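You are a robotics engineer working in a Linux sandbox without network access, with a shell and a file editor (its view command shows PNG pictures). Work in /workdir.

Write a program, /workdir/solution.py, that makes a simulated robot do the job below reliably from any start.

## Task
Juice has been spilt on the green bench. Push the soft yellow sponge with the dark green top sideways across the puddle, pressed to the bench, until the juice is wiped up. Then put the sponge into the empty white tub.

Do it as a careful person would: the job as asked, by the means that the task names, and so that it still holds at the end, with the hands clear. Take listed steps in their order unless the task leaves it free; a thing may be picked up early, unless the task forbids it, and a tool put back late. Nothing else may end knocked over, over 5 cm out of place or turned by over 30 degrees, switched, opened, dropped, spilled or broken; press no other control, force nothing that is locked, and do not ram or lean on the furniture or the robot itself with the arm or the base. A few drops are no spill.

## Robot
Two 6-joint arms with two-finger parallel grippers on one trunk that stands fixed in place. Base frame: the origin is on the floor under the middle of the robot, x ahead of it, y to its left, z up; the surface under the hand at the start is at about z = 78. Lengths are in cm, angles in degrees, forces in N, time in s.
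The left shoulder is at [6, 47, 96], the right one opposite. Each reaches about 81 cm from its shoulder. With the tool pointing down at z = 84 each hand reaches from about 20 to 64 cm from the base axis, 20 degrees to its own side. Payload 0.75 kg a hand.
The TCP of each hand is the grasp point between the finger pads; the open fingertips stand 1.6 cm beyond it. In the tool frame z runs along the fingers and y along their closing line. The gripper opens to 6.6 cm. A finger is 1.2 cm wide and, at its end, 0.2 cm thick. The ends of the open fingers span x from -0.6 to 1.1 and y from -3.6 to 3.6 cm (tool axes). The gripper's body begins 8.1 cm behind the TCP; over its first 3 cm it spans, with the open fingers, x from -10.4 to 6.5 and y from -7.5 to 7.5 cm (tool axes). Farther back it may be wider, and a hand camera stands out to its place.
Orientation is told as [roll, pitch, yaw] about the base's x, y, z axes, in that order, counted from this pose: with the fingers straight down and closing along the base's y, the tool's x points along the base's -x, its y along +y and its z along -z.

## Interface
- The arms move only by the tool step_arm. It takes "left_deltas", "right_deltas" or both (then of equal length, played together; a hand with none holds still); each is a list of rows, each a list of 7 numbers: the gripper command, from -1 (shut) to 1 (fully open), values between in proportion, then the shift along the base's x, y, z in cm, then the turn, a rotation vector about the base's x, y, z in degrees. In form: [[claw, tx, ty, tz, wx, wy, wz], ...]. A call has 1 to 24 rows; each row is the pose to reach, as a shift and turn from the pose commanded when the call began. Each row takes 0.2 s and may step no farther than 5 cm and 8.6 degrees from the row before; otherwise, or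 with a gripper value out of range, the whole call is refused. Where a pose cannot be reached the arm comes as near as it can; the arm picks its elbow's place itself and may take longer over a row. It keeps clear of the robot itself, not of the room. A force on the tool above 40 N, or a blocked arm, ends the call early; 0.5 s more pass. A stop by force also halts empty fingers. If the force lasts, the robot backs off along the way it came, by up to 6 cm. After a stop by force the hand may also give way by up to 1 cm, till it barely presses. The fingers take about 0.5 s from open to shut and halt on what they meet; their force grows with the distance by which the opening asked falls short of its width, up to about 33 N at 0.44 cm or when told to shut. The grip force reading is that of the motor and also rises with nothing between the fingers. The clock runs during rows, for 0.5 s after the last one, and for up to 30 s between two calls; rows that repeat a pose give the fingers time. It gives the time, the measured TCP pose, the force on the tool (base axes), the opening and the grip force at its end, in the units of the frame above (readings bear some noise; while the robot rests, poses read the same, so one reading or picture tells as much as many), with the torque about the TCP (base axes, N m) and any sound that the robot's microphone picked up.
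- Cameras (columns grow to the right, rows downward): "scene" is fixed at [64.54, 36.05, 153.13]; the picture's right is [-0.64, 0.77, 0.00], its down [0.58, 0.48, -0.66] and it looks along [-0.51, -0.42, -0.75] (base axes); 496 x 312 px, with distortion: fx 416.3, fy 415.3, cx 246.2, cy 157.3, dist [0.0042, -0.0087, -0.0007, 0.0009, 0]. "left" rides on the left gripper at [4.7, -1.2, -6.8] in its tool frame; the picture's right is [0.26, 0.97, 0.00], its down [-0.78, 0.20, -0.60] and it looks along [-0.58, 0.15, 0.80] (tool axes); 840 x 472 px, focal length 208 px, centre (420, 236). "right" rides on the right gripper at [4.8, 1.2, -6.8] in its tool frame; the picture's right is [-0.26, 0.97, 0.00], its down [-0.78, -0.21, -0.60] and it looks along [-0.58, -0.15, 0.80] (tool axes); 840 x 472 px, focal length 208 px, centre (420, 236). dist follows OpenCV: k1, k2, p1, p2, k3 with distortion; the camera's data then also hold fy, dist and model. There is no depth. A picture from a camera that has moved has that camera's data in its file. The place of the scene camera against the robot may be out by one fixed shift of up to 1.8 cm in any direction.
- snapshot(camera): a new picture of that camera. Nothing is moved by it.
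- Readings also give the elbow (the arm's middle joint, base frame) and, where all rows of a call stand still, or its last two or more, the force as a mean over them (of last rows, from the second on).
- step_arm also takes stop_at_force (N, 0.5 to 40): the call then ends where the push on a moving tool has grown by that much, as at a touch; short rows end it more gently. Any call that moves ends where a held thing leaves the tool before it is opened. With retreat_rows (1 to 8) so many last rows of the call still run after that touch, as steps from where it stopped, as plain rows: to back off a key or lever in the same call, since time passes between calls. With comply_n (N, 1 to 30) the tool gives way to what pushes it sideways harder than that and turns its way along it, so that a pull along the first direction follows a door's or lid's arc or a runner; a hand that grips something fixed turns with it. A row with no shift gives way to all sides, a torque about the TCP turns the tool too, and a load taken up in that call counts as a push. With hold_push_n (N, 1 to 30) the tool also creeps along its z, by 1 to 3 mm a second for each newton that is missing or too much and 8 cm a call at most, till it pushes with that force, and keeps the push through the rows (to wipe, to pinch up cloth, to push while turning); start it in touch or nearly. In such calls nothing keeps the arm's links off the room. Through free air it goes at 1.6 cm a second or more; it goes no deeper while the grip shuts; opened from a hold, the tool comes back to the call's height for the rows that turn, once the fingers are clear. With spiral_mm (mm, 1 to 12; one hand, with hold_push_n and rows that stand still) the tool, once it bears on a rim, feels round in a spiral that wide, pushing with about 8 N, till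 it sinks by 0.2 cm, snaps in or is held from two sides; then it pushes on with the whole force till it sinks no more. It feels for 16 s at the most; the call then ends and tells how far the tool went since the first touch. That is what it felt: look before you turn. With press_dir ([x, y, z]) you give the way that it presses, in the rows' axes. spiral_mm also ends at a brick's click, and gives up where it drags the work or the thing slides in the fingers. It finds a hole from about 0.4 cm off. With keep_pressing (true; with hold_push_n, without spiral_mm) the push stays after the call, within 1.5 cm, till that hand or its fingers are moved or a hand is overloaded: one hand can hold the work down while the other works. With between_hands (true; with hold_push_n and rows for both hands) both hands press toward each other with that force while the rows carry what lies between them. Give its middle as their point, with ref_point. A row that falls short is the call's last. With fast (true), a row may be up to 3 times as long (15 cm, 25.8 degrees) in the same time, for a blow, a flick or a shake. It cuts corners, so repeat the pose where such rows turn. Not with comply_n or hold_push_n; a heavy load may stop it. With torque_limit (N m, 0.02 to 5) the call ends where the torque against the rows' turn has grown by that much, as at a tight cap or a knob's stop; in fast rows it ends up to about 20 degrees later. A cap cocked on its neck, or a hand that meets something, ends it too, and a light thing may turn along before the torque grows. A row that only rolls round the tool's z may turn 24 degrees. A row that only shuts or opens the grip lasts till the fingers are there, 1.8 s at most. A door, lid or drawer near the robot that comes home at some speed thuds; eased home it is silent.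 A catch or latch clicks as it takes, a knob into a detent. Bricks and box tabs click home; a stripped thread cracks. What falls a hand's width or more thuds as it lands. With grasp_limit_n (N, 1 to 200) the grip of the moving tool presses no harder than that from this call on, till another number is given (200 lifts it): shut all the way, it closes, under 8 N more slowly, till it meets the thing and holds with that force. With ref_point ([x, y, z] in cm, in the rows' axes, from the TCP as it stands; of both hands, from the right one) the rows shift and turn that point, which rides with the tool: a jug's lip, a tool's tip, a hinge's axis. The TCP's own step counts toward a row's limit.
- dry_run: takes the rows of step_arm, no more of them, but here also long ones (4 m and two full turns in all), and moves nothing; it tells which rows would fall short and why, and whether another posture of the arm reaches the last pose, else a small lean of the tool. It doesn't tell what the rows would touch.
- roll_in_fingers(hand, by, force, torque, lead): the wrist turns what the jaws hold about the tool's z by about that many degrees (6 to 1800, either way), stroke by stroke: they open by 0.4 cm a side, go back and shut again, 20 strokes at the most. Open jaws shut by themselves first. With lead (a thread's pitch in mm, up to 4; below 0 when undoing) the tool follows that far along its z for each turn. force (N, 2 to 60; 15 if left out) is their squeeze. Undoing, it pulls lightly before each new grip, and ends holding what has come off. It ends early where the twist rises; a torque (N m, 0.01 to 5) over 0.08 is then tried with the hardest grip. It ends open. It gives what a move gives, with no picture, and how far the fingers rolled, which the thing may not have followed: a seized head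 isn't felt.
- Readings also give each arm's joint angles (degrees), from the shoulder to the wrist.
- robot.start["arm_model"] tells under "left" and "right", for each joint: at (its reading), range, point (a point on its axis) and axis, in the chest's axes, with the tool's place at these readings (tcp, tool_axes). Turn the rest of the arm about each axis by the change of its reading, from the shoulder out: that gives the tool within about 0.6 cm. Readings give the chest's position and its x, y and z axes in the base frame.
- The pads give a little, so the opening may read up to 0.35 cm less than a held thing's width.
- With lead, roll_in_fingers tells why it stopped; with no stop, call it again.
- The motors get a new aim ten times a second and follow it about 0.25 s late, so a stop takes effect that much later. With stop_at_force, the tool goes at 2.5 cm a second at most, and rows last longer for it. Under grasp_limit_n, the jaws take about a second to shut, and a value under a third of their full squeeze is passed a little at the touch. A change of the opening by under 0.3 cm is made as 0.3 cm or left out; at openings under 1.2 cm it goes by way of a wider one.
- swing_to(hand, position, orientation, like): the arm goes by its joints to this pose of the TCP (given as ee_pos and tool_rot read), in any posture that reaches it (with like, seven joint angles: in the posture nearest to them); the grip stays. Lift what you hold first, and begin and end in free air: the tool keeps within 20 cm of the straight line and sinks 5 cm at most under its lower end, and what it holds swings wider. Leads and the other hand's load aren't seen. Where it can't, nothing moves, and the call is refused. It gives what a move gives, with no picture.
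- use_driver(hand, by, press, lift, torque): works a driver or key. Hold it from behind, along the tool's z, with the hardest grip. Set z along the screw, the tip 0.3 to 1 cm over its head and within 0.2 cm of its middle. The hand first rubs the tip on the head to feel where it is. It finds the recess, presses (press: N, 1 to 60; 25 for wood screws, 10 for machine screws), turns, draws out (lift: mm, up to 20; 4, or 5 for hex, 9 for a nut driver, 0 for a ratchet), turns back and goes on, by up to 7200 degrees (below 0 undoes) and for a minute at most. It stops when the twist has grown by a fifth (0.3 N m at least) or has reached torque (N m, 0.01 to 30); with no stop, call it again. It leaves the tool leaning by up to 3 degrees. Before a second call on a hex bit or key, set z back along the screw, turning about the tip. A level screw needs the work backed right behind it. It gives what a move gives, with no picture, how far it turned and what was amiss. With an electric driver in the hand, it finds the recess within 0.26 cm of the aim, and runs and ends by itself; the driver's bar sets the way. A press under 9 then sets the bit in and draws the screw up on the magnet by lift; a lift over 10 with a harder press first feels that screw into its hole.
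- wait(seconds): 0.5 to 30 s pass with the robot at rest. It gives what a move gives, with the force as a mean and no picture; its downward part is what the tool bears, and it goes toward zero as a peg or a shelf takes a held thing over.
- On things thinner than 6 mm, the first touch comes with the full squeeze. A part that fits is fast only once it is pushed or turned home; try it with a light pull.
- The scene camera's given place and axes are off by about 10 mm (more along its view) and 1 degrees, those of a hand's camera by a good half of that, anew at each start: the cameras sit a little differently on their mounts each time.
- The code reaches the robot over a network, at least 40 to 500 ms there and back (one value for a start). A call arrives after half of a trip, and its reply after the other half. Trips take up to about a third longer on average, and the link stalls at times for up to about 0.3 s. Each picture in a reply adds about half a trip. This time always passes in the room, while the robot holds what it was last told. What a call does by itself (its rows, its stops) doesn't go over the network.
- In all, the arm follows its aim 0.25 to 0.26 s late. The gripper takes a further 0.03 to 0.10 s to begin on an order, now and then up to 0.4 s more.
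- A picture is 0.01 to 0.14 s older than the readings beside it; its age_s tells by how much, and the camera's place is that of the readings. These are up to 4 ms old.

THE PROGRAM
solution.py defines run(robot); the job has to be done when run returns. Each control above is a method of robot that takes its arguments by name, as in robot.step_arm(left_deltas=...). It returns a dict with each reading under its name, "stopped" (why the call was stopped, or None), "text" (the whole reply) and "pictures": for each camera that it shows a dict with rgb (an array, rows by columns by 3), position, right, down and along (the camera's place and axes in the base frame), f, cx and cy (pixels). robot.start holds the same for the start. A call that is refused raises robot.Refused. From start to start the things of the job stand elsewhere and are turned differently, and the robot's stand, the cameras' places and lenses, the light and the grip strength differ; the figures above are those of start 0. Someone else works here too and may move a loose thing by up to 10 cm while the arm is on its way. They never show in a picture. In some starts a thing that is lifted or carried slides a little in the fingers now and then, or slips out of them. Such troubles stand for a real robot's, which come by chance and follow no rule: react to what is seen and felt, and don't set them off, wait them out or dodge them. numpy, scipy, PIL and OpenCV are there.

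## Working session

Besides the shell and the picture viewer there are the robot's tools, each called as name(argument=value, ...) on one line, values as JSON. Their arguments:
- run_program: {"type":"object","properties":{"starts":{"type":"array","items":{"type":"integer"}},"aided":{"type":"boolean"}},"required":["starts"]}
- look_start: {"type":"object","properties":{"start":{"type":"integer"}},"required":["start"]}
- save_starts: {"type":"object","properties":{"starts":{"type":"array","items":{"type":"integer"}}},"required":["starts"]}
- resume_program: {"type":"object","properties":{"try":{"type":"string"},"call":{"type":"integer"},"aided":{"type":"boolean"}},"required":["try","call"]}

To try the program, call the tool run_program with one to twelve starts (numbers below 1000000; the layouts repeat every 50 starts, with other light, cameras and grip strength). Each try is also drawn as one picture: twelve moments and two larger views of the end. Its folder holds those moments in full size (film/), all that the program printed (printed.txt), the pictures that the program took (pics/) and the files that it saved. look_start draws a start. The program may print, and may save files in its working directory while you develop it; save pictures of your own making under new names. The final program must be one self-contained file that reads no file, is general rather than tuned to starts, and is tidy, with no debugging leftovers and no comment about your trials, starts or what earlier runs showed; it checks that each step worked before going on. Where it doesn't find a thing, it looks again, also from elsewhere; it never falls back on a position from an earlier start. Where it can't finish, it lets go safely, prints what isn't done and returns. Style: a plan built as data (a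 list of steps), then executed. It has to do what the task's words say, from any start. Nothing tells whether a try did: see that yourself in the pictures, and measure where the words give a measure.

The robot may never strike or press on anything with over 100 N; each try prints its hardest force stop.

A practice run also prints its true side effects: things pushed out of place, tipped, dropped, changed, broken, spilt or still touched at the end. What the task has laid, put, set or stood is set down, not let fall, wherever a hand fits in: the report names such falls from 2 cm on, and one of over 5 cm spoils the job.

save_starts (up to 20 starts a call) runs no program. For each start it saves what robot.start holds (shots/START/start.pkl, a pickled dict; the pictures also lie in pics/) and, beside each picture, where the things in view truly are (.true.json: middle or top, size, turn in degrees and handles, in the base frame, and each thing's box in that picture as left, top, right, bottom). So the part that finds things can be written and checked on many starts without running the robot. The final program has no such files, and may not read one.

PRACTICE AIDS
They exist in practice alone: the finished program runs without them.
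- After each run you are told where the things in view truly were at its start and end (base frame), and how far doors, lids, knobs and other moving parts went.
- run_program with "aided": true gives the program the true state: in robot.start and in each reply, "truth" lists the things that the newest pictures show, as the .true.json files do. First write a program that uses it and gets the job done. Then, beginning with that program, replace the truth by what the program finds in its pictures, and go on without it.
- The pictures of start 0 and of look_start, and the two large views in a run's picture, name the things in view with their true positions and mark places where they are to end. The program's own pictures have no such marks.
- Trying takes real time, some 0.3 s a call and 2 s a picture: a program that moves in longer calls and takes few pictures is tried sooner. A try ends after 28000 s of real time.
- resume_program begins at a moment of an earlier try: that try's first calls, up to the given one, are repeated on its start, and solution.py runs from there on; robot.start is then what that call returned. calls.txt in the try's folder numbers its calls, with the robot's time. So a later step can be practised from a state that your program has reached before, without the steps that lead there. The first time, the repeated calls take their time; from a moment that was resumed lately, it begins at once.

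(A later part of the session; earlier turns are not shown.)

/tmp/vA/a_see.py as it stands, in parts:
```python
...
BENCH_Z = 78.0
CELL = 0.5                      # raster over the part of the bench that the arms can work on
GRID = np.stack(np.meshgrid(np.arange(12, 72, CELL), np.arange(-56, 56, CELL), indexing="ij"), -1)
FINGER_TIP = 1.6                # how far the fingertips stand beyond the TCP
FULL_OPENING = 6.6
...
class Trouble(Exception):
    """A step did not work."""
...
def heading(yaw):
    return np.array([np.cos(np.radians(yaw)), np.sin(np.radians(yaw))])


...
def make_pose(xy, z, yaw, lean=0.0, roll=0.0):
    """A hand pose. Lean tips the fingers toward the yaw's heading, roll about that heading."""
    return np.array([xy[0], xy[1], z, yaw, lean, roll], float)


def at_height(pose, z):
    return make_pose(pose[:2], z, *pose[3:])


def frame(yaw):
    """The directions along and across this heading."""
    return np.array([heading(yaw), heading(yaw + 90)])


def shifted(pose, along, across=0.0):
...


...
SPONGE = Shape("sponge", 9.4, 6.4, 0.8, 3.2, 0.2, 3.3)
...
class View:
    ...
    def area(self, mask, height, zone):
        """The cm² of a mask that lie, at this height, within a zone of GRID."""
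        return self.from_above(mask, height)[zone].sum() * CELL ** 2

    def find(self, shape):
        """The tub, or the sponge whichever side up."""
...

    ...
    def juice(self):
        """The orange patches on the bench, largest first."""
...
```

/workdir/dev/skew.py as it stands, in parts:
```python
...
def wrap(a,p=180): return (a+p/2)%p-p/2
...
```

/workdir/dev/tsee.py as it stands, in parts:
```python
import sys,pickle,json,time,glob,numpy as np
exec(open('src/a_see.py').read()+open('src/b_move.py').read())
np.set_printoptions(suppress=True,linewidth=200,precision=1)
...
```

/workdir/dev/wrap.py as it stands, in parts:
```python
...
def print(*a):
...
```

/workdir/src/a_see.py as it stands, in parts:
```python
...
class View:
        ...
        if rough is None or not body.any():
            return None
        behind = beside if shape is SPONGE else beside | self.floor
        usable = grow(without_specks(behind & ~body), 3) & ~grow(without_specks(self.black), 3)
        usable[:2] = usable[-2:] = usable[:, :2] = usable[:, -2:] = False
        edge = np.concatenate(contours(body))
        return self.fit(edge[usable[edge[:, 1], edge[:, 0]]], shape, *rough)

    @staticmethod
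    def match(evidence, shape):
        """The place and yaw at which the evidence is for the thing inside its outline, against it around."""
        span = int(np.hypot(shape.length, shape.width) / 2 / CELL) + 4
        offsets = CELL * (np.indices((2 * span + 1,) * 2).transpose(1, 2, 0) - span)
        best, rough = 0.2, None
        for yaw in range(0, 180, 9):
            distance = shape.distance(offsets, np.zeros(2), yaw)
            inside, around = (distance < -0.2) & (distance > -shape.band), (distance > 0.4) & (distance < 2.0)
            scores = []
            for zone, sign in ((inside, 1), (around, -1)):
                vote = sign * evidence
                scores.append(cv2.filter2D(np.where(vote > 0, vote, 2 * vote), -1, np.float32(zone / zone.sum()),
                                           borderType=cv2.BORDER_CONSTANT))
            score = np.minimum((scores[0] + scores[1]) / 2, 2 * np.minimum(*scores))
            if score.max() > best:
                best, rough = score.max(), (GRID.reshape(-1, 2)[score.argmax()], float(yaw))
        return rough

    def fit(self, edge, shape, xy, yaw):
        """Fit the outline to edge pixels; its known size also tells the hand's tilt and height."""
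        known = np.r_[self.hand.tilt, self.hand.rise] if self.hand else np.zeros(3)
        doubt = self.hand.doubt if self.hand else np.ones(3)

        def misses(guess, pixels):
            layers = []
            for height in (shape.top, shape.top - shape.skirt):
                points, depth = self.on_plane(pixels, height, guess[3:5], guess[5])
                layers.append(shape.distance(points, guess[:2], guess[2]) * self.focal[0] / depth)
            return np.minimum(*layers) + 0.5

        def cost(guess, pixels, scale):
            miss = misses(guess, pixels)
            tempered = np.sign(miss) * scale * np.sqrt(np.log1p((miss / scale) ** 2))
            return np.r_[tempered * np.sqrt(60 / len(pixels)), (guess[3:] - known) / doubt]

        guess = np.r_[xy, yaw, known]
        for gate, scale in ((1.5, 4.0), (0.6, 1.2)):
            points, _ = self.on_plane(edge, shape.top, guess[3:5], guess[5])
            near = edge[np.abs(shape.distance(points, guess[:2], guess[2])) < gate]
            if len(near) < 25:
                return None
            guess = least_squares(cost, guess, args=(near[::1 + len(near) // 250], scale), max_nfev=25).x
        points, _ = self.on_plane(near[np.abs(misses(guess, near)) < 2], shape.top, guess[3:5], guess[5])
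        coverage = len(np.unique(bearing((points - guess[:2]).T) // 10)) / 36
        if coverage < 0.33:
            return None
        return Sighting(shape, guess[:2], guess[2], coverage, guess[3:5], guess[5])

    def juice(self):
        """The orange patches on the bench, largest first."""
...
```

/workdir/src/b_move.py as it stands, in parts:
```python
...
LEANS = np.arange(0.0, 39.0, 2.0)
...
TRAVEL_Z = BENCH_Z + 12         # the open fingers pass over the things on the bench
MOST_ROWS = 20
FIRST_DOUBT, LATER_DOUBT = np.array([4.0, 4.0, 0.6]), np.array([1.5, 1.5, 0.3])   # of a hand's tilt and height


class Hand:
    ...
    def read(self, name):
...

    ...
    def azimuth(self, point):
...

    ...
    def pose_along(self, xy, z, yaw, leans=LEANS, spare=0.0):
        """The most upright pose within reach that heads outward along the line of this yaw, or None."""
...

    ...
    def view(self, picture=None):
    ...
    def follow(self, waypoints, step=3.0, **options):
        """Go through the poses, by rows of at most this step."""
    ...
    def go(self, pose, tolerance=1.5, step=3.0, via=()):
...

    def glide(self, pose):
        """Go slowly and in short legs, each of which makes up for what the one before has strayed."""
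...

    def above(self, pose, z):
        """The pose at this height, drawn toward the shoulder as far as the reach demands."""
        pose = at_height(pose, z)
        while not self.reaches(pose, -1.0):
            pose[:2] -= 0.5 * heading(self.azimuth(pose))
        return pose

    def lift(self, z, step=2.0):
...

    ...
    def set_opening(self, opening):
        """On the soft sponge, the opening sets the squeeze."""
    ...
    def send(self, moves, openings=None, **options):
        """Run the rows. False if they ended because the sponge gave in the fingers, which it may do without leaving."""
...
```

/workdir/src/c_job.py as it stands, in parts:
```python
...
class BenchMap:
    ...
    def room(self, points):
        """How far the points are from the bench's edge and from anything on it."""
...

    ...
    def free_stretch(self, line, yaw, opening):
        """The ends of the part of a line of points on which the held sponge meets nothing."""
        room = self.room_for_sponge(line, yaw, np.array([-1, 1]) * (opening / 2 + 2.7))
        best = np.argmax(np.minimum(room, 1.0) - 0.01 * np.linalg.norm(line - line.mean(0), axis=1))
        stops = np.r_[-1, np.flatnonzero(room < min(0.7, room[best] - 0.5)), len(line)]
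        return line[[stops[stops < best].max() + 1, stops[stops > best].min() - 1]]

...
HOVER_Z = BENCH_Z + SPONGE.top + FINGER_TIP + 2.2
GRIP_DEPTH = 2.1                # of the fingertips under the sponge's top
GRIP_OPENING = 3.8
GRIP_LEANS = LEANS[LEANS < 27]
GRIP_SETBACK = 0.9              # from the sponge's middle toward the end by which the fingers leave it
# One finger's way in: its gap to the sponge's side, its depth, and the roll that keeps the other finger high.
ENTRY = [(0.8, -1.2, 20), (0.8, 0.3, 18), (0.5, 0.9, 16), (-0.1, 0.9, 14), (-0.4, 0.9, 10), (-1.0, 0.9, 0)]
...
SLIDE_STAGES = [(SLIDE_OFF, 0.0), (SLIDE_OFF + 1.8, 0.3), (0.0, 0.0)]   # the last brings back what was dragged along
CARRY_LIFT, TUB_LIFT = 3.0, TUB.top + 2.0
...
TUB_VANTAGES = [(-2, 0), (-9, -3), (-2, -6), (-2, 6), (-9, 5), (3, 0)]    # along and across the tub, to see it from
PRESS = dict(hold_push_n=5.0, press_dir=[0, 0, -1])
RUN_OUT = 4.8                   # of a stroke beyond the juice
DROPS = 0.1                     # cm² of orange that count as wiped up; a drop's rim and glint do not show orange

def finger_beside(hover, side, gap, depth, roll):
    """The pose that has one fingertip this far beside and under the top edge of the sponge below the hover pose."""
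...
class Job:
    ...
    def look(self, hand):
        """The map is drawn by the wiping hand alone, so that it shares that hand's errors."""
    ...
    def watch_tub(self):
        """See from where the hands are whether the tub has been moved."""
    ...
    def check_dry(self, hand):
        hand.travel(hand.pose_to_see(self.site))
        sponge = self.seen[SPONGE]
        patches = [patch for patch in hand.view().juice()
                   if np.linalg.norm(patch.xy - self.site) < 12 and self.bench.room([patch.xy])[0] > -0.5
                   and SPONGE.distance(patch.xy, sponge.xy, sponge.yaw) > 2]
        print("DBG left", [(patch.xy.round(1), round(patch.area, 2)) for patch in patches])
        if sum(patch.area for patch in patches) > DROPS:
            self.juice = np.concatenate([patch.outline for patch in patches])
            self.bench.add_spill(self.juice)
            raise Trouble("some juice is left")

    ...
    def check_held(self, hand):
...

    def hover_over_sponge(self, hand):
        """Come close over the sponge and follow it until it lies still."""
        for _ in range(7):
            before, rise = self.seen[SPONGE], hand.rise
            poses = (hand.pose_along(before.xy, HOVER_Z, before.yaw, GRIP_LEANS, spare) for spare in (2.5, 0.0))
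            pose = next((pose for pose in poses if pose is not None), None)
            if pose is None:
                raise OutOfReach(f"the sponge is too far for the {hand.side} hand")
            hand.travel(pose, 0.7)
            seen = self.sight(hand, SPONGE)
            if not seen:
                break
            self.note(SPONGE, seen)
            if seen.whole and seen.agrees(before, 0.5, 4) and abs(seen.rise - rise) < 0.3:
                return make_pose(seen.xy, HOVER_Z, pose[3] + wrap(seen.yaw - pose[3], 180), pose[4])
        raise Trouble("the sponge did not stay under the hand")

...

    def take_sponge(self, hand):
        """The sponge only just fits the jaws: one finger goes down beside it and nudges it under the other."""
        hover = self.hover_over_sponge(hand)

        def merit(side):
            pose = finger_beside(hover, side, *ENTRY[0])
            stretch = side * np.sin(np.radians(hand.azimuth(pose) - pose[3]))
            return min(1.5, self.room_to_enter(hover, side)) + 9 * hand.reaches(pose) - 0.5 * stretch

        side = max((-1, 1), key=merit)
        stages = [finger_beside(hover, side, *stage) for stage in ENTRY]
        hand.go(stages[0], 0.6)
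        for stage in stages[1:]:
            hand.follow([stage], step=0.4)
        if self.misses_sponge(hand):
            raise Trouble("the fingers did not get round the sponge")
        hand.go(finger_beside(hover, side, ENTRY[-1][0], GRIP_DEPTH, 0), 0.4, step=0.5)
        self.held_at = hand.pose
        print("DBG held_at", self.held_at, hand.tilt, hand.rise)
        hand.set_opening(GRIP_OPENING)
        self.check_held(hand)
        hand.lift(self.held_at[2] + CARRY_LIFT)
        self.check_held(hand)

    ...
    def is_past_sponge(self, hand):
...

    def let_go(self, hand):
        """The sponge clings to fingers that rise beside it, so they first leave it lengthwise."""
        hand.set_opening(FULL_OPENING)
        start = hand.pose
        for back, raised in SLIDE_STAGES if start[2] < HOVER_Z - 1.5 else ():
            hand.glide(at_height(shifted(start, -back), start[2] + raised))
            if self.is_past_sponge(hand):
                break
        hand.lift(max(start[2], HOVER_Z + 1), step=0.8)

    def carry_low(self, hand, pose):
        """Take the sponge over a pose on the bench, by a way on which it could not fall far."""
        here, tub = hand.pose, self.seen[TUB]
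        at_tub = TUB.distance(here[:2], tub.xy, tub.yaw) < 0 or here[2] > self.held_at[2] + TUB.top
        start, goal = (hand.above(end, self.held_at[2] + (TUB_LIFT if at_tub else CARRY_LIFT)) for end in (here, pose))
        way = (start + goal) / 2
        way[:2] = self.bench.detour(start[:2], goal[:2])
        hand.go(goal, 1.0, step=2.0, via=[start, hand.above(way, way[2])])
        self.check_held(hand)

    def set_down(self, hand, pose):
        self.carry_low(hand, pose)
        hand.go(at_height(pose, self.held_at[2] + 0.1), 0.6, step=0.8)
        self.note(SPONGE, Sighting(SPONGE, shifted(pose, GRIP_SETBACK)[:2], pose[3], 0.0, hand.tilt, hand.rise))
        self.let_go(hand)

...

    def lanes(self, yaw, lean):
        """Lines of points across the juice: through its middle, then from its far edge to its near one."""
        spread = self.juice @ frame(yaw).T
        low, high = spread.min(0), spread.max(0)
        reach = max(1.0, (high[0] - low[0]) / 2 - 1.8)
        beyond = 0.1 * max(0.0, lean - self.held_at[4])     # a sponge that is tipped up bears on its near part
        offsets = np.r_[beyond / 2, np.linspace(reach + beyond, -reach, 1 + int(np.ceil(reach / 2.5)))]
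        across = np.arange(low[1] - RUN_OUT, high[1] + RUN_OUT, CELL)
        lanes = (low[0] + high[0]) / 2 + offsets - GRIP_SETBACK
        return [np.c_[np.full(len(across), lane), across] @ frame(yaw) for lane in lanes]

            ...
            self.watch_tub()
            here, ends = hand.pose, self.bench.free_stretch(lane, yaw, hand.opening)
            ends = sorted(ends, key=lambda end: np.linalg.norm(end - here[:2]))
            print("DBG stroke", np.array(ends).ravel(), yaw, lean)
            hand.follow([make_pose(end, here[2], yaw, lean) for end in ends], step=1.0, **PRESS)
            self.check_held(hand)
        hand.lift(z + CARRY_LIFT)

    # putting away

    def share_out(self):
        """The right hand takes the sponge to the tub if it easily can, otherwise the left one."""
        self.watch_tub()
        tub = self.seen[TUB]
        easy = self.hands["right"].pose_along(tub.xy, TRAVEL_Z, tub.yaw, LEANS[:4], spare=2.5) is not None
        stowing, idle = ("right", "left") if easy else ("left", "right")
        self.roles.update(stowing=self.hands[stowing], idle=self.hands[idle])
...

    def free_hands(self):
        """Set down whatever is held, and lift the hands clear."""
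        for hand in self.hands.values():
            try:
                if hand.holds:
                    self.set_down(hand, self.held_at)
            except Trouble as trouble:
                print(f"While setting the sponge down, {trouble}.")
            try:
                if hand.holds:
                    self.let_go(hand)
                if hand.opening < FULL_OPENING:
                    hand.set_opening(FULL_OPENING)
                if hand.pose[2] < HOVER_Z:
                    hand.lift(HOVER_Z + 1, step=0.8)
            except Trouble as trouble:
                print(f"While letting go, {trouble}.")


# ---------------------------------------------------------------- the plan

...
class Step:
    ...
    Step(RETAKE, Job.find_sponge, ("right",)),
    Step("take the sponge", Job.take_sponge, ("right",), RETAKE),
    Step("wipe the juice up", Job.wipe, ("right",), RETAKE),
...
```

```bash
cd /workdir && cat > /tmp/ed.py <<'E'
def sub(f,a,b):
    s=open(f).read(); assert s.count(a)==1,(f,s.count(a),a); open(f,'w').write(s.replace(a,b))
B,C='src/b_move.py','src/c_job.py'
sub(B,'''    def above(self, pose, z):''','''    def scrub(self, waypoints):
        """Go through the poses pressed to the bench. Friction holds the soft arm back, so at the end
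        the command runs on by what is missing, and then comes back to where the hand is."""
        self.follow(waypoints, step=1.0, **PRESS)
        missing = waypoints[-1][:2] - self.pose[:2]
        missing *= 4.0 / max(4.0, np.linalg.norm(missing))
        self.send([np.r_[share * missing, np.zeros(4)] for share in (0.3, 0.6, 0.9, 0.9, 0.9, 0.45, 0)], **PRESS)

    def above(self, pose, z):''')
sub(B,'''MOST_ROWS = 20
''','''MOST_ROWS = 20
PRESS = dict(hold_push_n=5.0, press_dir=[0, 0, -1])
''')
sub(C,'''PRESS = dict(hold_push_n=5.0, press_dir=[0, 0, -1])
RUN_OUT = 4.8                   # of a stroke beyond the juice
''','''RUN_OUT = 3.8                   # of a stroke beyond the juice
''')
sub(C,'''GRIP_LEANS = LEANS[LEANS < 27]
''','''GRIP_LEANS = LEANS[LEANS < 27]
EASY_LEAN = 16.0                # the most that a grasp leans unless the reach to the sponge demands it
''')
sub(C,"room < min(0.7, room[best] - 0.5)","room < min(1.0, room[best] - 0.5)")
sub(C,'''        sponge = self.seen[SPONGE]
        patches = [patch for patch in hand.view().juice()
''','''        sponge, view = self.seen[SPONGE], hand.view()
        print("DBG hidden", view.area(view.black | view.green, 0.0, np.linalg.norm(GRID - self.site, axis=-1) < 4))
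        if view.area(view.black | view.green, 0.0, np.linalg.norm(GRID - self.site, axis=-1) < 4) > 10:
            raise Trouble("the place of the puddle is hidden")
        patches = [patch for patch in view.juice()
''')
sub(C,'''    def hover_over_sponge(self, hand):
        """Come close over the sponge and follow it until it lies still."""
        for _ in range(7):
            before, rise = self.seen[SPONGE], hand.rise
            poses = (hand.pose_along(before.xy, HOVER_Z, before.yaw, GRIP_LEANS, spare) for spare in (2.5, 0.0))
''','''    def hover_over_sponge(self, hand, leans):
        """Come close over the sponge and follow it until it lies still."""
        for _ in range(7):
            before, rise = self.seen[SPONGE], hand.rise
            poses = (hand.pose_along(before.xy, HOVER_Z, before.yaw, leans, spare) for spare in (2.5, 0.0))
''')
sub(C,'''    def take_sponge(self, hand):
        """The sponge only just fits the jaws: one finger goes down beside it and nudges it under the other."""
        hover = self.hover_over_sponge(hand)
''','''    def take_to_wipe(self, hand):
        """Take the sponge with the lean that the reach to the juice demands, so that it will lie flat there."""
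        lean = self.lean_to_reach(hand, self.juice, hand.azimuth(self.juice.mean(0)))
        self.take_sponge(hand, GRIP_LEANS[GRIP_LEANS >= min(lean - 6, EASY_LEAN)])

    def take_sponge(self, hand, leans=GRIP_LEANS):
        """The sponge only just fits the jaws: one finger goes down beside it and nudges it under the other."""
        hover = self.hover_over_sponge(hand, leans)
''')
sub(C,'''        hand.go(stages[0], 0.6)
''','''        self.held_at = finger_beside(hover, side, ENTRY[-1][0], GRIP_DEPTH, 0)
        hand.go(stages[0], 0.6)
''')
sub(C,"hand.go(finger_beside(hover, side, ENTRY[-1][0], GRIP_DEPTH, 0), 0.4, step=0.5)","hand.go(self.held_at, 0.4, step=0.5)")
s=open(C).read()
a,b=s.index("    def let_go(self, hand):"),s.index("    def carry_low(")
s=s[:a]+'''    def square_to_sponge(self, hand):
        """A sponge that lies askew jams between the open fingers. They turn to it while the bench holds it."""
        z = hand.pose[2]
        for _ in range(4):
            here, seen = hand.pose, hand.view().find(SPONGE)
            skew = wrap(seen.yaw - here[3], 180) if seen else 0.0
            print("DBG skew", skew)
            if not 7 < abs(skew) < 40:
                return
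            hand.follow([make_pose(here[:2], z - 0.7, here[3] + skew, *here[4:])], step=0.6)

    def slide_off(self, hand, z):
        """The sponge clings to fingers that rise beside it, so they leave it lengthwise. True if they are seen to."""
        start = hand.pose
        for back, raised in SLIDE_STAGES:
            hand.glide(at_height(shifted(start, -back), z + raised))
            if self.is_past_sponge(hand):
                return True
        return False

    def feel_for_sponge(self, hand):
        """Lift the open fingers and shut them. They stay shut if the sponge has come along."""
        if hand.opening < FULL_OPENING:
            hand.set_opening(FULL_OPENING)
        if hand.pose[2] < HOVER_Z - 0.5:
            hand.lift(HOVER_Z, step=0.8)
        hand.set_opening(GRIP_OPENING)
        if not hand.holds:
            hand.set_opening(FULL_OPENING)

    def let_go(self, hand, on_bench=False):
        hand.set_opening(FULL_OPENING)
        z = hand.pose[2]
        if on_bench:
            self.square_to_sponge(hand)
        if z > HOVER_Z - 1.5 or not self.slide_off(hand, z):
            self.feel_for_sponge(hand)
        if hand.holds:
            raise Trouble(f"the sponge clings to the {hand.side} hand")
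        hand.lift(max(z, HOVER_Z + 1), step=0.8)

'''+s[b:]
s=s.replace('''shifted(pose, GRIP_SETBACK)[:2], pose[3], 0.0, hand.tilt, hand.rise))
        self.let_go(hand)''','''shifted(pose, GRIP_SETBACK)[:2], pose[3], 0.0, hand.tilt, hand.rise))
        self.let_go(hand, on_bench=True)''')
a,b=s.index("    def lanes(self, yaw, lean):"),s.index("    # putting away")
s=s[:a]+'''    @staticmethod
    def lean_to_reach(hand, points, yaw, least=0.0):
        """The smallest lean with which the hand gets the sponge to all these bench points."""
        farthest = points[np.linalg.norm(points - hand.shoulder[:2], axis=1).argmax()]
        pose = hand.pose_along(farthest, BENCH_Z + SPONGE.top - GRIP_DEPTH + FINGER_TIP, yaw, LEANS[LEANS >= least])
        return LEANS[-1] if pose is None else pose[4]

    def lanes(self, hand, yaw):
        """Lines of points across the juice, each with its lean: through the middle, then from far to near."""
        spread = self.juice @ frame(yaw).T
        low, high = spread.min(0), spread.max(0)
        reach = max(1.0, (high[0] - low[0]) / 2 - 1.8)
        across = np.arange(low[1] - RUN_OUT, high[1] + RUN_OUT, CELL)
        least = self.held_at[4] - 1
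        for offset in (0.0, *np.linspace(reach, -reach, 1 + int(np.ceil(reach / 2.5)))):
            lane = np.c_[np.full(len(across), (low[0] + high[0]) / 2 + offset - GRIP_SETBACK), across] @ frame(yaw)
            tipped = self.lean_to_reach(hand, lane, yaw, least) - self.held_at[4]
            lane += 0.1 * tipped * heading(yaw)         # a sponge that is tipped up bears on its near part
            yield lane, self.lean_to_reach(hand, lane, yaw, least)

    def wipe(self, hand):
        """Press the sponge on the bench beside the juice and push it across, to and fro."""
        yaw, z = hand.azimuth(self.juice.mean(0)), self.held_at[2]
        lanes = list(self.lanes(hand, yaw))
        lane, lean = lanes[0]
        self.watch_tub()
        ends = self.bench.free_stretch(lane, yaw, hand.opening)
        run_up = np.linalg.norm(ends - lane.mean(0), axis=1)
        start = make_pose(ends[int(run_up[1] > run_up[0] + 1)], z, yaw, lean)
        self.carry_low(hand, start)
        self.look(hand)
        hand.go(start, 1.0, step=0.8)
        hand.send([np.zeros(6)] * 6, **PRESS)
        for lane, lean in lanes:
            self.watch_tub()
            here, ends = hand.pose, self.bench.free_stretch(lane, yaw, hand.opening)
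            ends = sorted(ends, key=lambda end: np.linalg.norm(end - here[:2]))
            print("DBG stroke", np.array(ends).ravel(), yaw, lean)
            hand.scrub([make_pose(end, here[2], yaw, lean) for end in ends])
            self.check_held(hand)
        hand.lift(z + CARRY_LIFT)

'''+s[b:]
a,b=s.index("    def free_hands(self):"),s.index("# ---------------------------------------------------------------- the plan")
s=s[:a]+'''    def put_back(self, hand):
        """Set down what the hand holds, or what clings to its open fingers."""
        if not hand.holds:
            self.feel_for_sponge(hand)
        if hand.holds:
            self.set_down(hand, self.held_at)

    def free_hands(self):
        """Leave both hands open, empty and clear of the bench."""
        for hand in self.hands.values():
            for release in (self.put_back, self.put_back, self.put_back, self.let_go):
                try:
                    release(hand)
                    break
                except Trouble as trouble:
                    print(f"While freeing the {hand.side} hand, {trouble}.")


'''+s[b:]
s=s.replace('Step("take the sponge", Job.take_sponge,','Step("take the sponge", Job.take_to_wipe,')
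open(C,'w').write(s)
E
python3 /tmp/ed.py && python3 dev/build.py debug && python3 dev/fake.py 13 2 8; grep -a "DBG stroke\|held_at\|skew\|hidden\|Trace\|Error" /tmp/trace.txt | cut -c1-150
```

```text
1173 lines
The juice is wiped up and the sponge is in the tub.
13 100.4 [ 34.87  19.28 -69.  ] [ 34.3  19.5 -69. ]

Could not take the sponge up: the fingers did not get round the sponge.
Could not take the sponge up: the fingers did not get round the sponge.
Could not take the sponge up: the fingers did not get round the sponge.
Could not take the sponge up: the fingers did not get round the sponge.
Could not take the sponge up: the fingers did not get round the sponge.
Could not take the sponge up: the fingers did not get round the sponge.
Could not take the sponge up: the fingers did not get round the sponge.
Could not take the sponge up: the fingers did not get round the sponge.
Could not take the sponge up: the fingers did not get round the sponge.
Could not take the sponge up: the fingers did not get round the sponge.
Could not take the sponge up: the fingers did not get round the sponge.
Giving up. Not done: take the sponge up; put the sponge into the tub; check that the sponge is in the tub; withdraw.
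2 577.3000000000006 [ 38.38  -0.49 -90.3 ] [  30.5   23.6 -172. ]

The juice is wiped up and the sponge is in the tub.
8 104.89999999999998 [38.09 13.5  36.1 ] [  36.9   13.3 -144. ]

DBG held_at [ 37.18 -11.91  80.69  11.     8.04   0.01] [-0.2  -0.27] -0.09146921313879305
DBG stroke [ 54.65 -14.37  45.11  -3.45] 41.17830253055003 8.0
DBG stroke [ 46.49  -2.24  56.04 -13.15] 41.17830253055003 8.0
DBG stroke [ 53.27 -15.58  43.72  -4.67] 41.17830253055003 8.0
DBG skew -0.090047897045622
DBG hidden 0.0
DBG held_at [  30.63   -1.41   80.7  -105.      0.      0.05] [ 0.12 -0.24] -0.14674516381169042
```

```bash
cd /workdir && python3 dev/fake.py 2 >/dev/null; grep -a "DBG entry\|DBG relay" /tmp/trace.txt | head -5 | cut -c1-200; cp solution.py /tmp/new.py; cp runs/029_start48/solution.py solution.py; python3 dev/fake.py 2 | tail -4; grep -a "DBG entry\|DBG relay" /tmp/trace.txt | head -5| cut -c1-200; cp /tmp/new.py solution.py
```

```text
DBG entry (array([ 1.37, -0.04]), 1.0, np.float64(-0.03104858133003352), np.float64(-0.10364771714333187))
DBG relay (np.float64(-0.16237409335540867), array([30.  , -1.4 , 80.64, 90.  , 16.03,  0.  ]), array([ 30. ,  -0.5,  85. , -90. ,   0. ,   0. ]))
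DBG entry (array([ 0.91, -1.03]), 1.0, np.float64(-0.01653811816290718), np.float64(-0.031463998836159135))
DBG entry (array([ 0.92, -1.03]), 1.0, np.float64(-0.023249430253505676), np.float64(-0.0069309694206509675))
DBG entry (array([ 0.93, -1.01]), 1.0, np.float64(-0.014287919230807522), np.float64(-0.07000520941269883))
Could not take the sponge: the fingers did not get round the sponge.
Giving up. Not done: take the sponge; wipe the juice up; see which hand is to take over; set the sponge down; check that the bench is dry; choose the hand for the tub; clear the other hand; look into the tub; find the sponge again; take the sponge up; put the sponge into the tub; check that the sponge is in the tub; withdraw.
2 182.00000000000009 [ 42.6  -23.5  -64.59] [  30.5   23.6 -172. ]

DBG entry (array([0.93, 1.02]), 1.0, np.float64(-0.022763107163264462), np.float64(-0.03783431770429502))
DBG entry (array([0.93, 1.02]), 1.0, np.float64(-0.01946776175423559), np.float64(-0.03079947036249564))
DBG entry (array([0.93, 1.02]), 1.0, np.float64(-0.01631223022963868), np.float64(-0.03761313257201948))
DBG entry (array([0.93, 1.02]), 1.0, np.float64(-0.017772107956812055), np.float64(-0.038009329390234825))
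DBG entry (array([0.93, 1.02]), 1.0, np.float64(-0.02109325505702908), np.float64(-0.03808614253674136))
```

run_program(starts=[46,48,35,41,77,62], aided=true)

```text
start 46: the program ran to its end; ended at 125 s after 99 calls; force stops 0; side effects: none; picture: runs/031_start46/film.png
truly, at the start (base frame, cm): sponge middle [36.8, -22.3, 79.6]; spare tub middle [30.6, 12.0, 80.7], turned -76.0 degrees; rubber stamp middle [54.0, -15.0, 81.9], turned -90.0 degrees; ink pad middle [54.6, -29.0, 78.9], turned 90.0 degrees; ink pad lid middle [62.0, -29.0, 79.5], turned to 180.0 degrees (shut 0.0, open 180.0); white paper scrap middle [59.5, 14.5, 78.1], its own corners [[63.5, 13.6, 78.0], [61.4, 18.1, 78.0], [55.5, 15.4, 78.0], [57.6, 10.9, 78.0]], 100% lying open; hinge lug middle [59.0, 23.1, 79.8], turned 178.0 degrees; hinge lug middle [58.1, 27.4, 80.3], turned -43.0 degrees
truly, at the end (base frame, cm): sponge middle [30.4, 11.4, 80.0]; spare tub middle [30.4, 12.1, 80.7], turned -76.0 degrees; ink pad middle [54.6, -29.0, 78.9], turned 90.0 degrees; hinge lug middle [56.0, 39.8, 78.9], turned -92.0 degrees; hinge lug middle [58.1, 27.4, 80.3], turned -43.0 degrees; turquoise parts tub middle [59.7, 30.8, 81.7], turned 82.0 degrees; rubber stamp middle [54.0, -15.0, 81.9], turned -90.0 degrees; hinge lug middle [59.1, 35.8, 79.8], turned -39.0 degrees; hinge lug middle [58.9, 27.6, 78.6], turned 169.0 degrees; hinge lug middle [58.8, 29.7, 79.6], turned -165.0 degrees; hinge lug middle [59.4, 30.1, 79.2], turned -164.0 degrees; hinge lug middle [59.7, 24.7, 79.8], turned 20.0 degrees; hinge lug middle [59.0, 23.1, 79.8], turned 178.0 degrees; hinge lug middle [60.0, 34.4, 79.4], turned -65.0 degrees; hinge lug middle [60.1, 36.3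, 79.2], turned -72.0 degrees; hinge lug middle [60.7, 37.4, 79.7], turned 171.0 degrees
truly, parts that move: ink pad lid turns from 0 (shut) to 180 (open) degrees: 180 at the start, 180 to 180 on the way, 180 at the end
The juice is wiped up and the sponge is in the tub.

start 48: the program ran to its end; ended at 133 s after 101 calls; force stops 0; side effects: none; picture: runs/031_start48/film.png
truly, at the start (base frame, cm): sponge middle [35.0, -6.3, 79.6]; spare tub middle [38.7, 19.0, 80.7], turned 56.0 degrees; hinge lug middle [55.8, 25.7, 79.2], turned 178.0 degrees; hinge lug middle [57.9, 23.1, 79.2], turned -18.0 degrees; hinge lug middle [58.1, 27.4, 80.3], turned -43.0 degrees; hinge lug middle [59.0, 22.7, 79.5], turned 93.0 degrees; hinge lug middle [58.4, 26.5, 79.4], turned 1.0 degrees; hinge lug middle [56.8, 30.2, 78.5], turned -178.0 degrees; hinge lug middle [59.0, 23.1, 79.8], turned 178.0 degrees; turquoise parts tub middle [59.7, 30.8, 81.7], turned 82.0 degrees; hinge lug middle [59.7, 24.7, 79.8], turned 20.0 degrees; hinge lug middle [58.9, 27.6, 78.6], turned 169.0 degrees; hinge lug middle [60.6, 22.3, 79.7], turned 99.0 degrees; hinge lug middle [58.8, 29.7, 79.6], turned -165.0 degrees; hinge lug middle [58.4, 30.8, 79.2], turned -86.0 degrees; hinge lug middle [59.4, 30.1, 79.2], turned -164.0 degrees
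truly, at the end (base frame, cm): sponge middle [38.1, 18.4, 80.0]; spare tub middle [38.7, 19.0, 80.7], turned 56.0 degrees; hinge lug middle [56.0, 34.5, 80.0], turned 118.0 degrees; hinge lug middle [56.5, 33.0, 78.6], turned 100.0 degrees; hinge lug middle [56.8, 30.2, 78.5], turned -178.0 degrees; ink pad middle [54.6, -29.0, 78.9], turned 90.0 degrees; hinge lug middle [55.8, 25.7, 79.2], turned 178.0 degrees; hinge lug middle [58.1, 27.4, 80.3], turned -43.0 degrees; turquoise parts tub middle [59.7, 30.8, 81.7], turned 82.0 degrees; hinge lug middle [58.4, 26.5, 79.4], turned 1.0 degrees; hinge lug middle [58.4, 30.8, 79.2], turned -86.0 degrees; hinge lug middle [59.1, 35.8, 79.8], turned -39.0 degrees; hinge lug middle [58.8, 29.7, 79.6], turned -165.0 degrees; hinge lug middle [58.9, 27.6, 78.6], turned 169.0 degrees; hinge lug middle [59.4, 30.1, 79.2], turned -164.0 degrees; hinge lug middle [58.6, 38.5, 78.5], turned -130.0 degrees
truly, parts that move: ink pad lid turns from 0 (shut) to 180 (open) degrees: 180 at the start, 180 to 180 on the way, 180 at the end
The juice is wiped up and the sponge is in the tub.

start 35: the program ran to its end; ended at 142 s after 104 calls; force stops 0; side effects: none; picture: runs/031_start35/film.png
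truly, at the start (base frame, cm): sponge middle [41.9, -17.9, 79.6]; spare tub middle [35.7, 26.3, 80.7], turned -105.0 degrees; rubber stamp middle [59.0, -15.0, 81.9], turned -90.0 degrees; ink pad middle [59.6, -29.0, 78.9], turned 90.0 degrees; ink pad lid middle [67.0, -29.0, 79.5], turned to 180.0 degrees (shut 0.0, open 180.0)
truly, at the end (base frame, cm): sponge middle [35.5, 25.4, 80.0]; spare tub middle [35.7, 26.3, 80.7], turned -105.0 degrees; ink pad middle [59.6, -29.0, 78.9], turned 90.0 degrees; turquoise parts tub middle [64.7, 30.8, 81.7], turned 82.0 degrees; rubber stamp middle [59.0, -15.0, 81.9], turned -90.0 degrees; hinge lug middle [64.7, 24.7, 79.8], turned 20.0 degrees; hinge lug middle [64.0, 23.1, 79.8], turned 178.0 degrees; hinge lug middle [65.6, 22.3, 79.7], turned 99.0 degrees; hinge lug middle [67.2, 23.5, 78.5], turned 28.0 degrees; ink pad lid middle [67.0, -29.0, 79.5], turned to 180.0 degrees (shut 0.0, open 180.0); hinge lug middle [68.8, 27.2, 79.4], turned -37.0 degrees; hinge lug middle [68.7, 27.5, 79.8], turned -173.0 degrees; hinge lug middle [68.1, 25.2, 79.4], turned 167.0 degrees; white paper scrap middle [64.5, 14.5, 78.1], its own corners [[68.5, 13.6, 78.0], [66.4, 18.1, 78.0], [60.5, 15.4, 78.0], [62.6, 10.9, 78.0]], 100% lying open; hinge lug middle [68.3, 23.0, 79.4], turned 173.0 degrees; hinge lug middle [68.1, 21.8, 78.6], turned 111.0 degrees
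truly, parts that move: ink pad lid turns from 0 (shut) to 180 (open) degrees: 180 at the start, 180 to 180 on the way, 180 at the end
The juice is wiped up and the sponge is in the tub.

start 41: the program ran to its end; ended at 151 s after 99 calls; force stops 0; side effects: none; picture: runs/031_start41/film.png
truly, at the start (base frame, cm): sponge middle [29.8, -5.6, 79.6]; spare tub middle [29.2, 18.3, 80.7], turned 4.0 degrees; rubber stamp middle [54.0, -15.0, 81.9], turned -90.0 degrees; ink pad middle [54.6, -29.0, 78.9], turned 90.0 degrees; ink pad lid middle [62.0, -29.0, 79.5], turned to 180.0 degrees (shut 0.0, open 180.0); white paper scrap middle [59.5, 14.5, 78.1], its own corners [[63.5, 13.6, 78.0], [61.4, 18.1, 78.0], [55.5, 15.4, 78.0], [57.6, 10.9, 78.0]], 100% lying open; hinge lug middle [59.0, 23.1, 79.8], turned 178.0 degrees
truly, at the end (base frame, cm): sponge middle [29.7, 18.6, 80.0]; spare tub middle [29.2, 18.3, 80.7], turned 4.0 degrees; ink pad middle [54.6, -29.0, 78.9], turned 90.0 degrees; hinge lug middle [56.0, 39.8, 78.9], turned -92.0 degrees; turquoise parts tub middle [59.7, 30.8, 81.7], turned 82.0 degrees; rubber stamp middle [54.0, -15.0, 81.9], turned -90.0 degrees; hinge lug middle [59.4, 30.1, 79.2], turned -164.0 degrees; hinge lug middle [60.7, 37.4, 79.7], turned 171.0 degrees; hinge lug middle [62.2, 32.6, 79.3], turned -129.0 degrees; hinge lug middle [60.6, 39.2, 79.8], turned -125.0 degrees; hinge lug middle [62.1, 31.6, 78.6], turned -129.0 degrees; hinge lug middle [62.5, 34.9, 79.8], turned -13.0 degrees; hinge lug middle [63.1, 30.1, 79.3], turned -24.0 degrees; ink pad lid middle [62.0, -29.0, 79.5], turned to 180.0 degrees (shut 0.0, open 180.0); hinge lug middle [63.4, 35.5, 78.6], turned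 -75.0 degrees; hinge lug middle [63.8, 27.2, 79.4], turned -37.0 degrees
truly, parts that move: ink pad lid turns from 0 (shut) to 180 (open) degrees: 180 at the start, 180 to 180 on the way, 180 at the end
The juice is wiped up and the sponge is in the tub.

start 77: the program ran to its end; ended at 142 s after 101 calls; force stops 0; side effects: none; picture: runs/031_start77/film.png
truly, at the start (base frame, cm): sponge middle [34.8, -29.4, 79.6]; spare tub middle [39.2, 14.4, 80.7], turned -63.0 degrees; hinge lug middle [59.2, 14.3, 79.8], turned 56.0 degrees; hinge lug middle [59.2, 16.0, 79.4], turned -39.0 degrees; hinge lug middle [59.8, 20.5, 79.2], turned 116.0 degrees; hinge lug middle [60.8, 21.1, 80.1], turned -62.0 degrees; hinge lug middle [60.7, 17.9, 79.2], turned 125.0 degrees; hinge lug middle [60.8, 15.7, 79.2], turned 178.0 degrees; hinge lug middle [59.2, 25.0, 79.7], turned 165.0 degrees; hinge lug middle [63.1, 17.4, 80.3], turned -43.0 degrees; hinge lug middle [61.0, 24.5, 80.0], turned 118.0 degrees; hinge lug middle [63.4, 16.5, 79.4], turned 1.0 degrees; hinge lug middle [61.8, 20.2, 78.5], turned -178.0 degrees; hinge lug middle [61.5, 23.0, 78.6], turned 100.0 degrees; hinge lug middle [64.0, 13.1, 79.8], turned 178.0 degrees; hinge lug middle [64.7, 14.7, 79.8], turned 20.0 degrees
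truly, at the end (base frame, cm): sponge middle [39.6, 13.4, 80.0]; spare tub middle [39.2, 14.4, 80.7], turned -63.0 degrees; rubber stamp middle [59.0, -25.0, 81.9], turned -90.0 degrees; hinge lug middle [59.2, 25.0, 79.7], turned 165.0 degrees; hinge lug middle [61.0, 29.8, 78.9], turned -92.0 degrees; hinge lug middle [60.6, 26.7, 79.9], turned -76.0 degrees; hinge lug middle [61.0, 24.5, 80.0], turned 118.0 degrees; hinge lug middle [60.8, 21.1, 80.1], turned -62.0 degrees; hinge lug middle [59.8, 20.5, 79.2], turned 116.0 degrees; ink pad middle [59.6, -39.0, 78.9], turned 90.0 degrees; hinge lug middle [61.4, 25.0, 79.2], turned -140.0 degrees; hinge lug middle [61.5, 23.0, 78.6], turned 100.0 degrees; hinge lug middle [63.6, 28.5, 78.5], turned -130.0 degrees; hinge lug middle [59.2, 16.0, 79.4], turned -39.0 degrees; hinge lug middle [64.1, 25.8, 79.8], turned -39.0 degrees; hinge lug middle [61.8, 20.2, 78.5], turned -178.0 degrees
truly, parts that move: ink pad lid turns from 0 (shut) to 180 (open) degrees: 180 at the start, 180 to 180 on the way, 180 at the end
The juice is wiped up and the sponge is in the tub.

start 62: the program ran to its end; ended at 183 s after 108 calls; force stops 0; side effects: none; picture: runs/031_start62/film.png
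truly, at the start (base frame, cm): sponge middle [36.8, -31.7, 79.6]; spare tub middle [44.6, 6.6, 80.7], turned 4.0 degrees; rubber stamp middle [59.0, -25.0, 81.9], turned -90.0 degrees; ink pad middle [59.6, -39.0, 78.9], turned 90.0 degrees
truly, at the end (base frame, cm): sponge middle [44.7, 7.3, 80.0]; spare tub middle [44.4, 6.8, 80.7], turned 3.0 degrees; rubber stamp middle [59.0, -25.0, 81.9], turned -90.0 degrees; hinge lug middle [61.0, 29.8, 78.9], turned -92.0 degrees; hinge lug middle [61.0, 24.5, 80.0], turned 118.0 degrees; ink pad middle [59.6, -39.0, 78.9], turned 90.0 degrees; hinge lug middle [61.5, 23.0, 78.6], turned 100.0 degrees; hinge lug middle [63.6, 28.5, 78.5], turned -130.0 degrees; hinge lug middle [64.1, 25.8, 79.8], turned -39.0 degrees; hinge lug middle [61.8, 20.2, 78.5], turned -178.0 degrees; turquoise parts tub middle [64.7, 20.8, 81.7], turned 82.0 degrees; hinge lug middle [65.0, 24.4, 79.4], turned -65.0 degrees; hinge lug middle [65.1, 26.3, 79.2], turned -72.0 degrees; hinge lug middle [65.6, 29.2, 79.8], turned -125.0 degrees; hinge lug middle [63.4, 20.8, 79.2], turned -86.0 degrees; hinge lug middle [65.7, 27.4, 79.7], turned 171.0 degrees
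truly, parts that move: ink pad lid turns from 0 (shut) to 180 (open) degrees: 180 at the start, 180 to 180 on the way, 180 at the end
The juice is wiped up and the sponge is in the tub.
```

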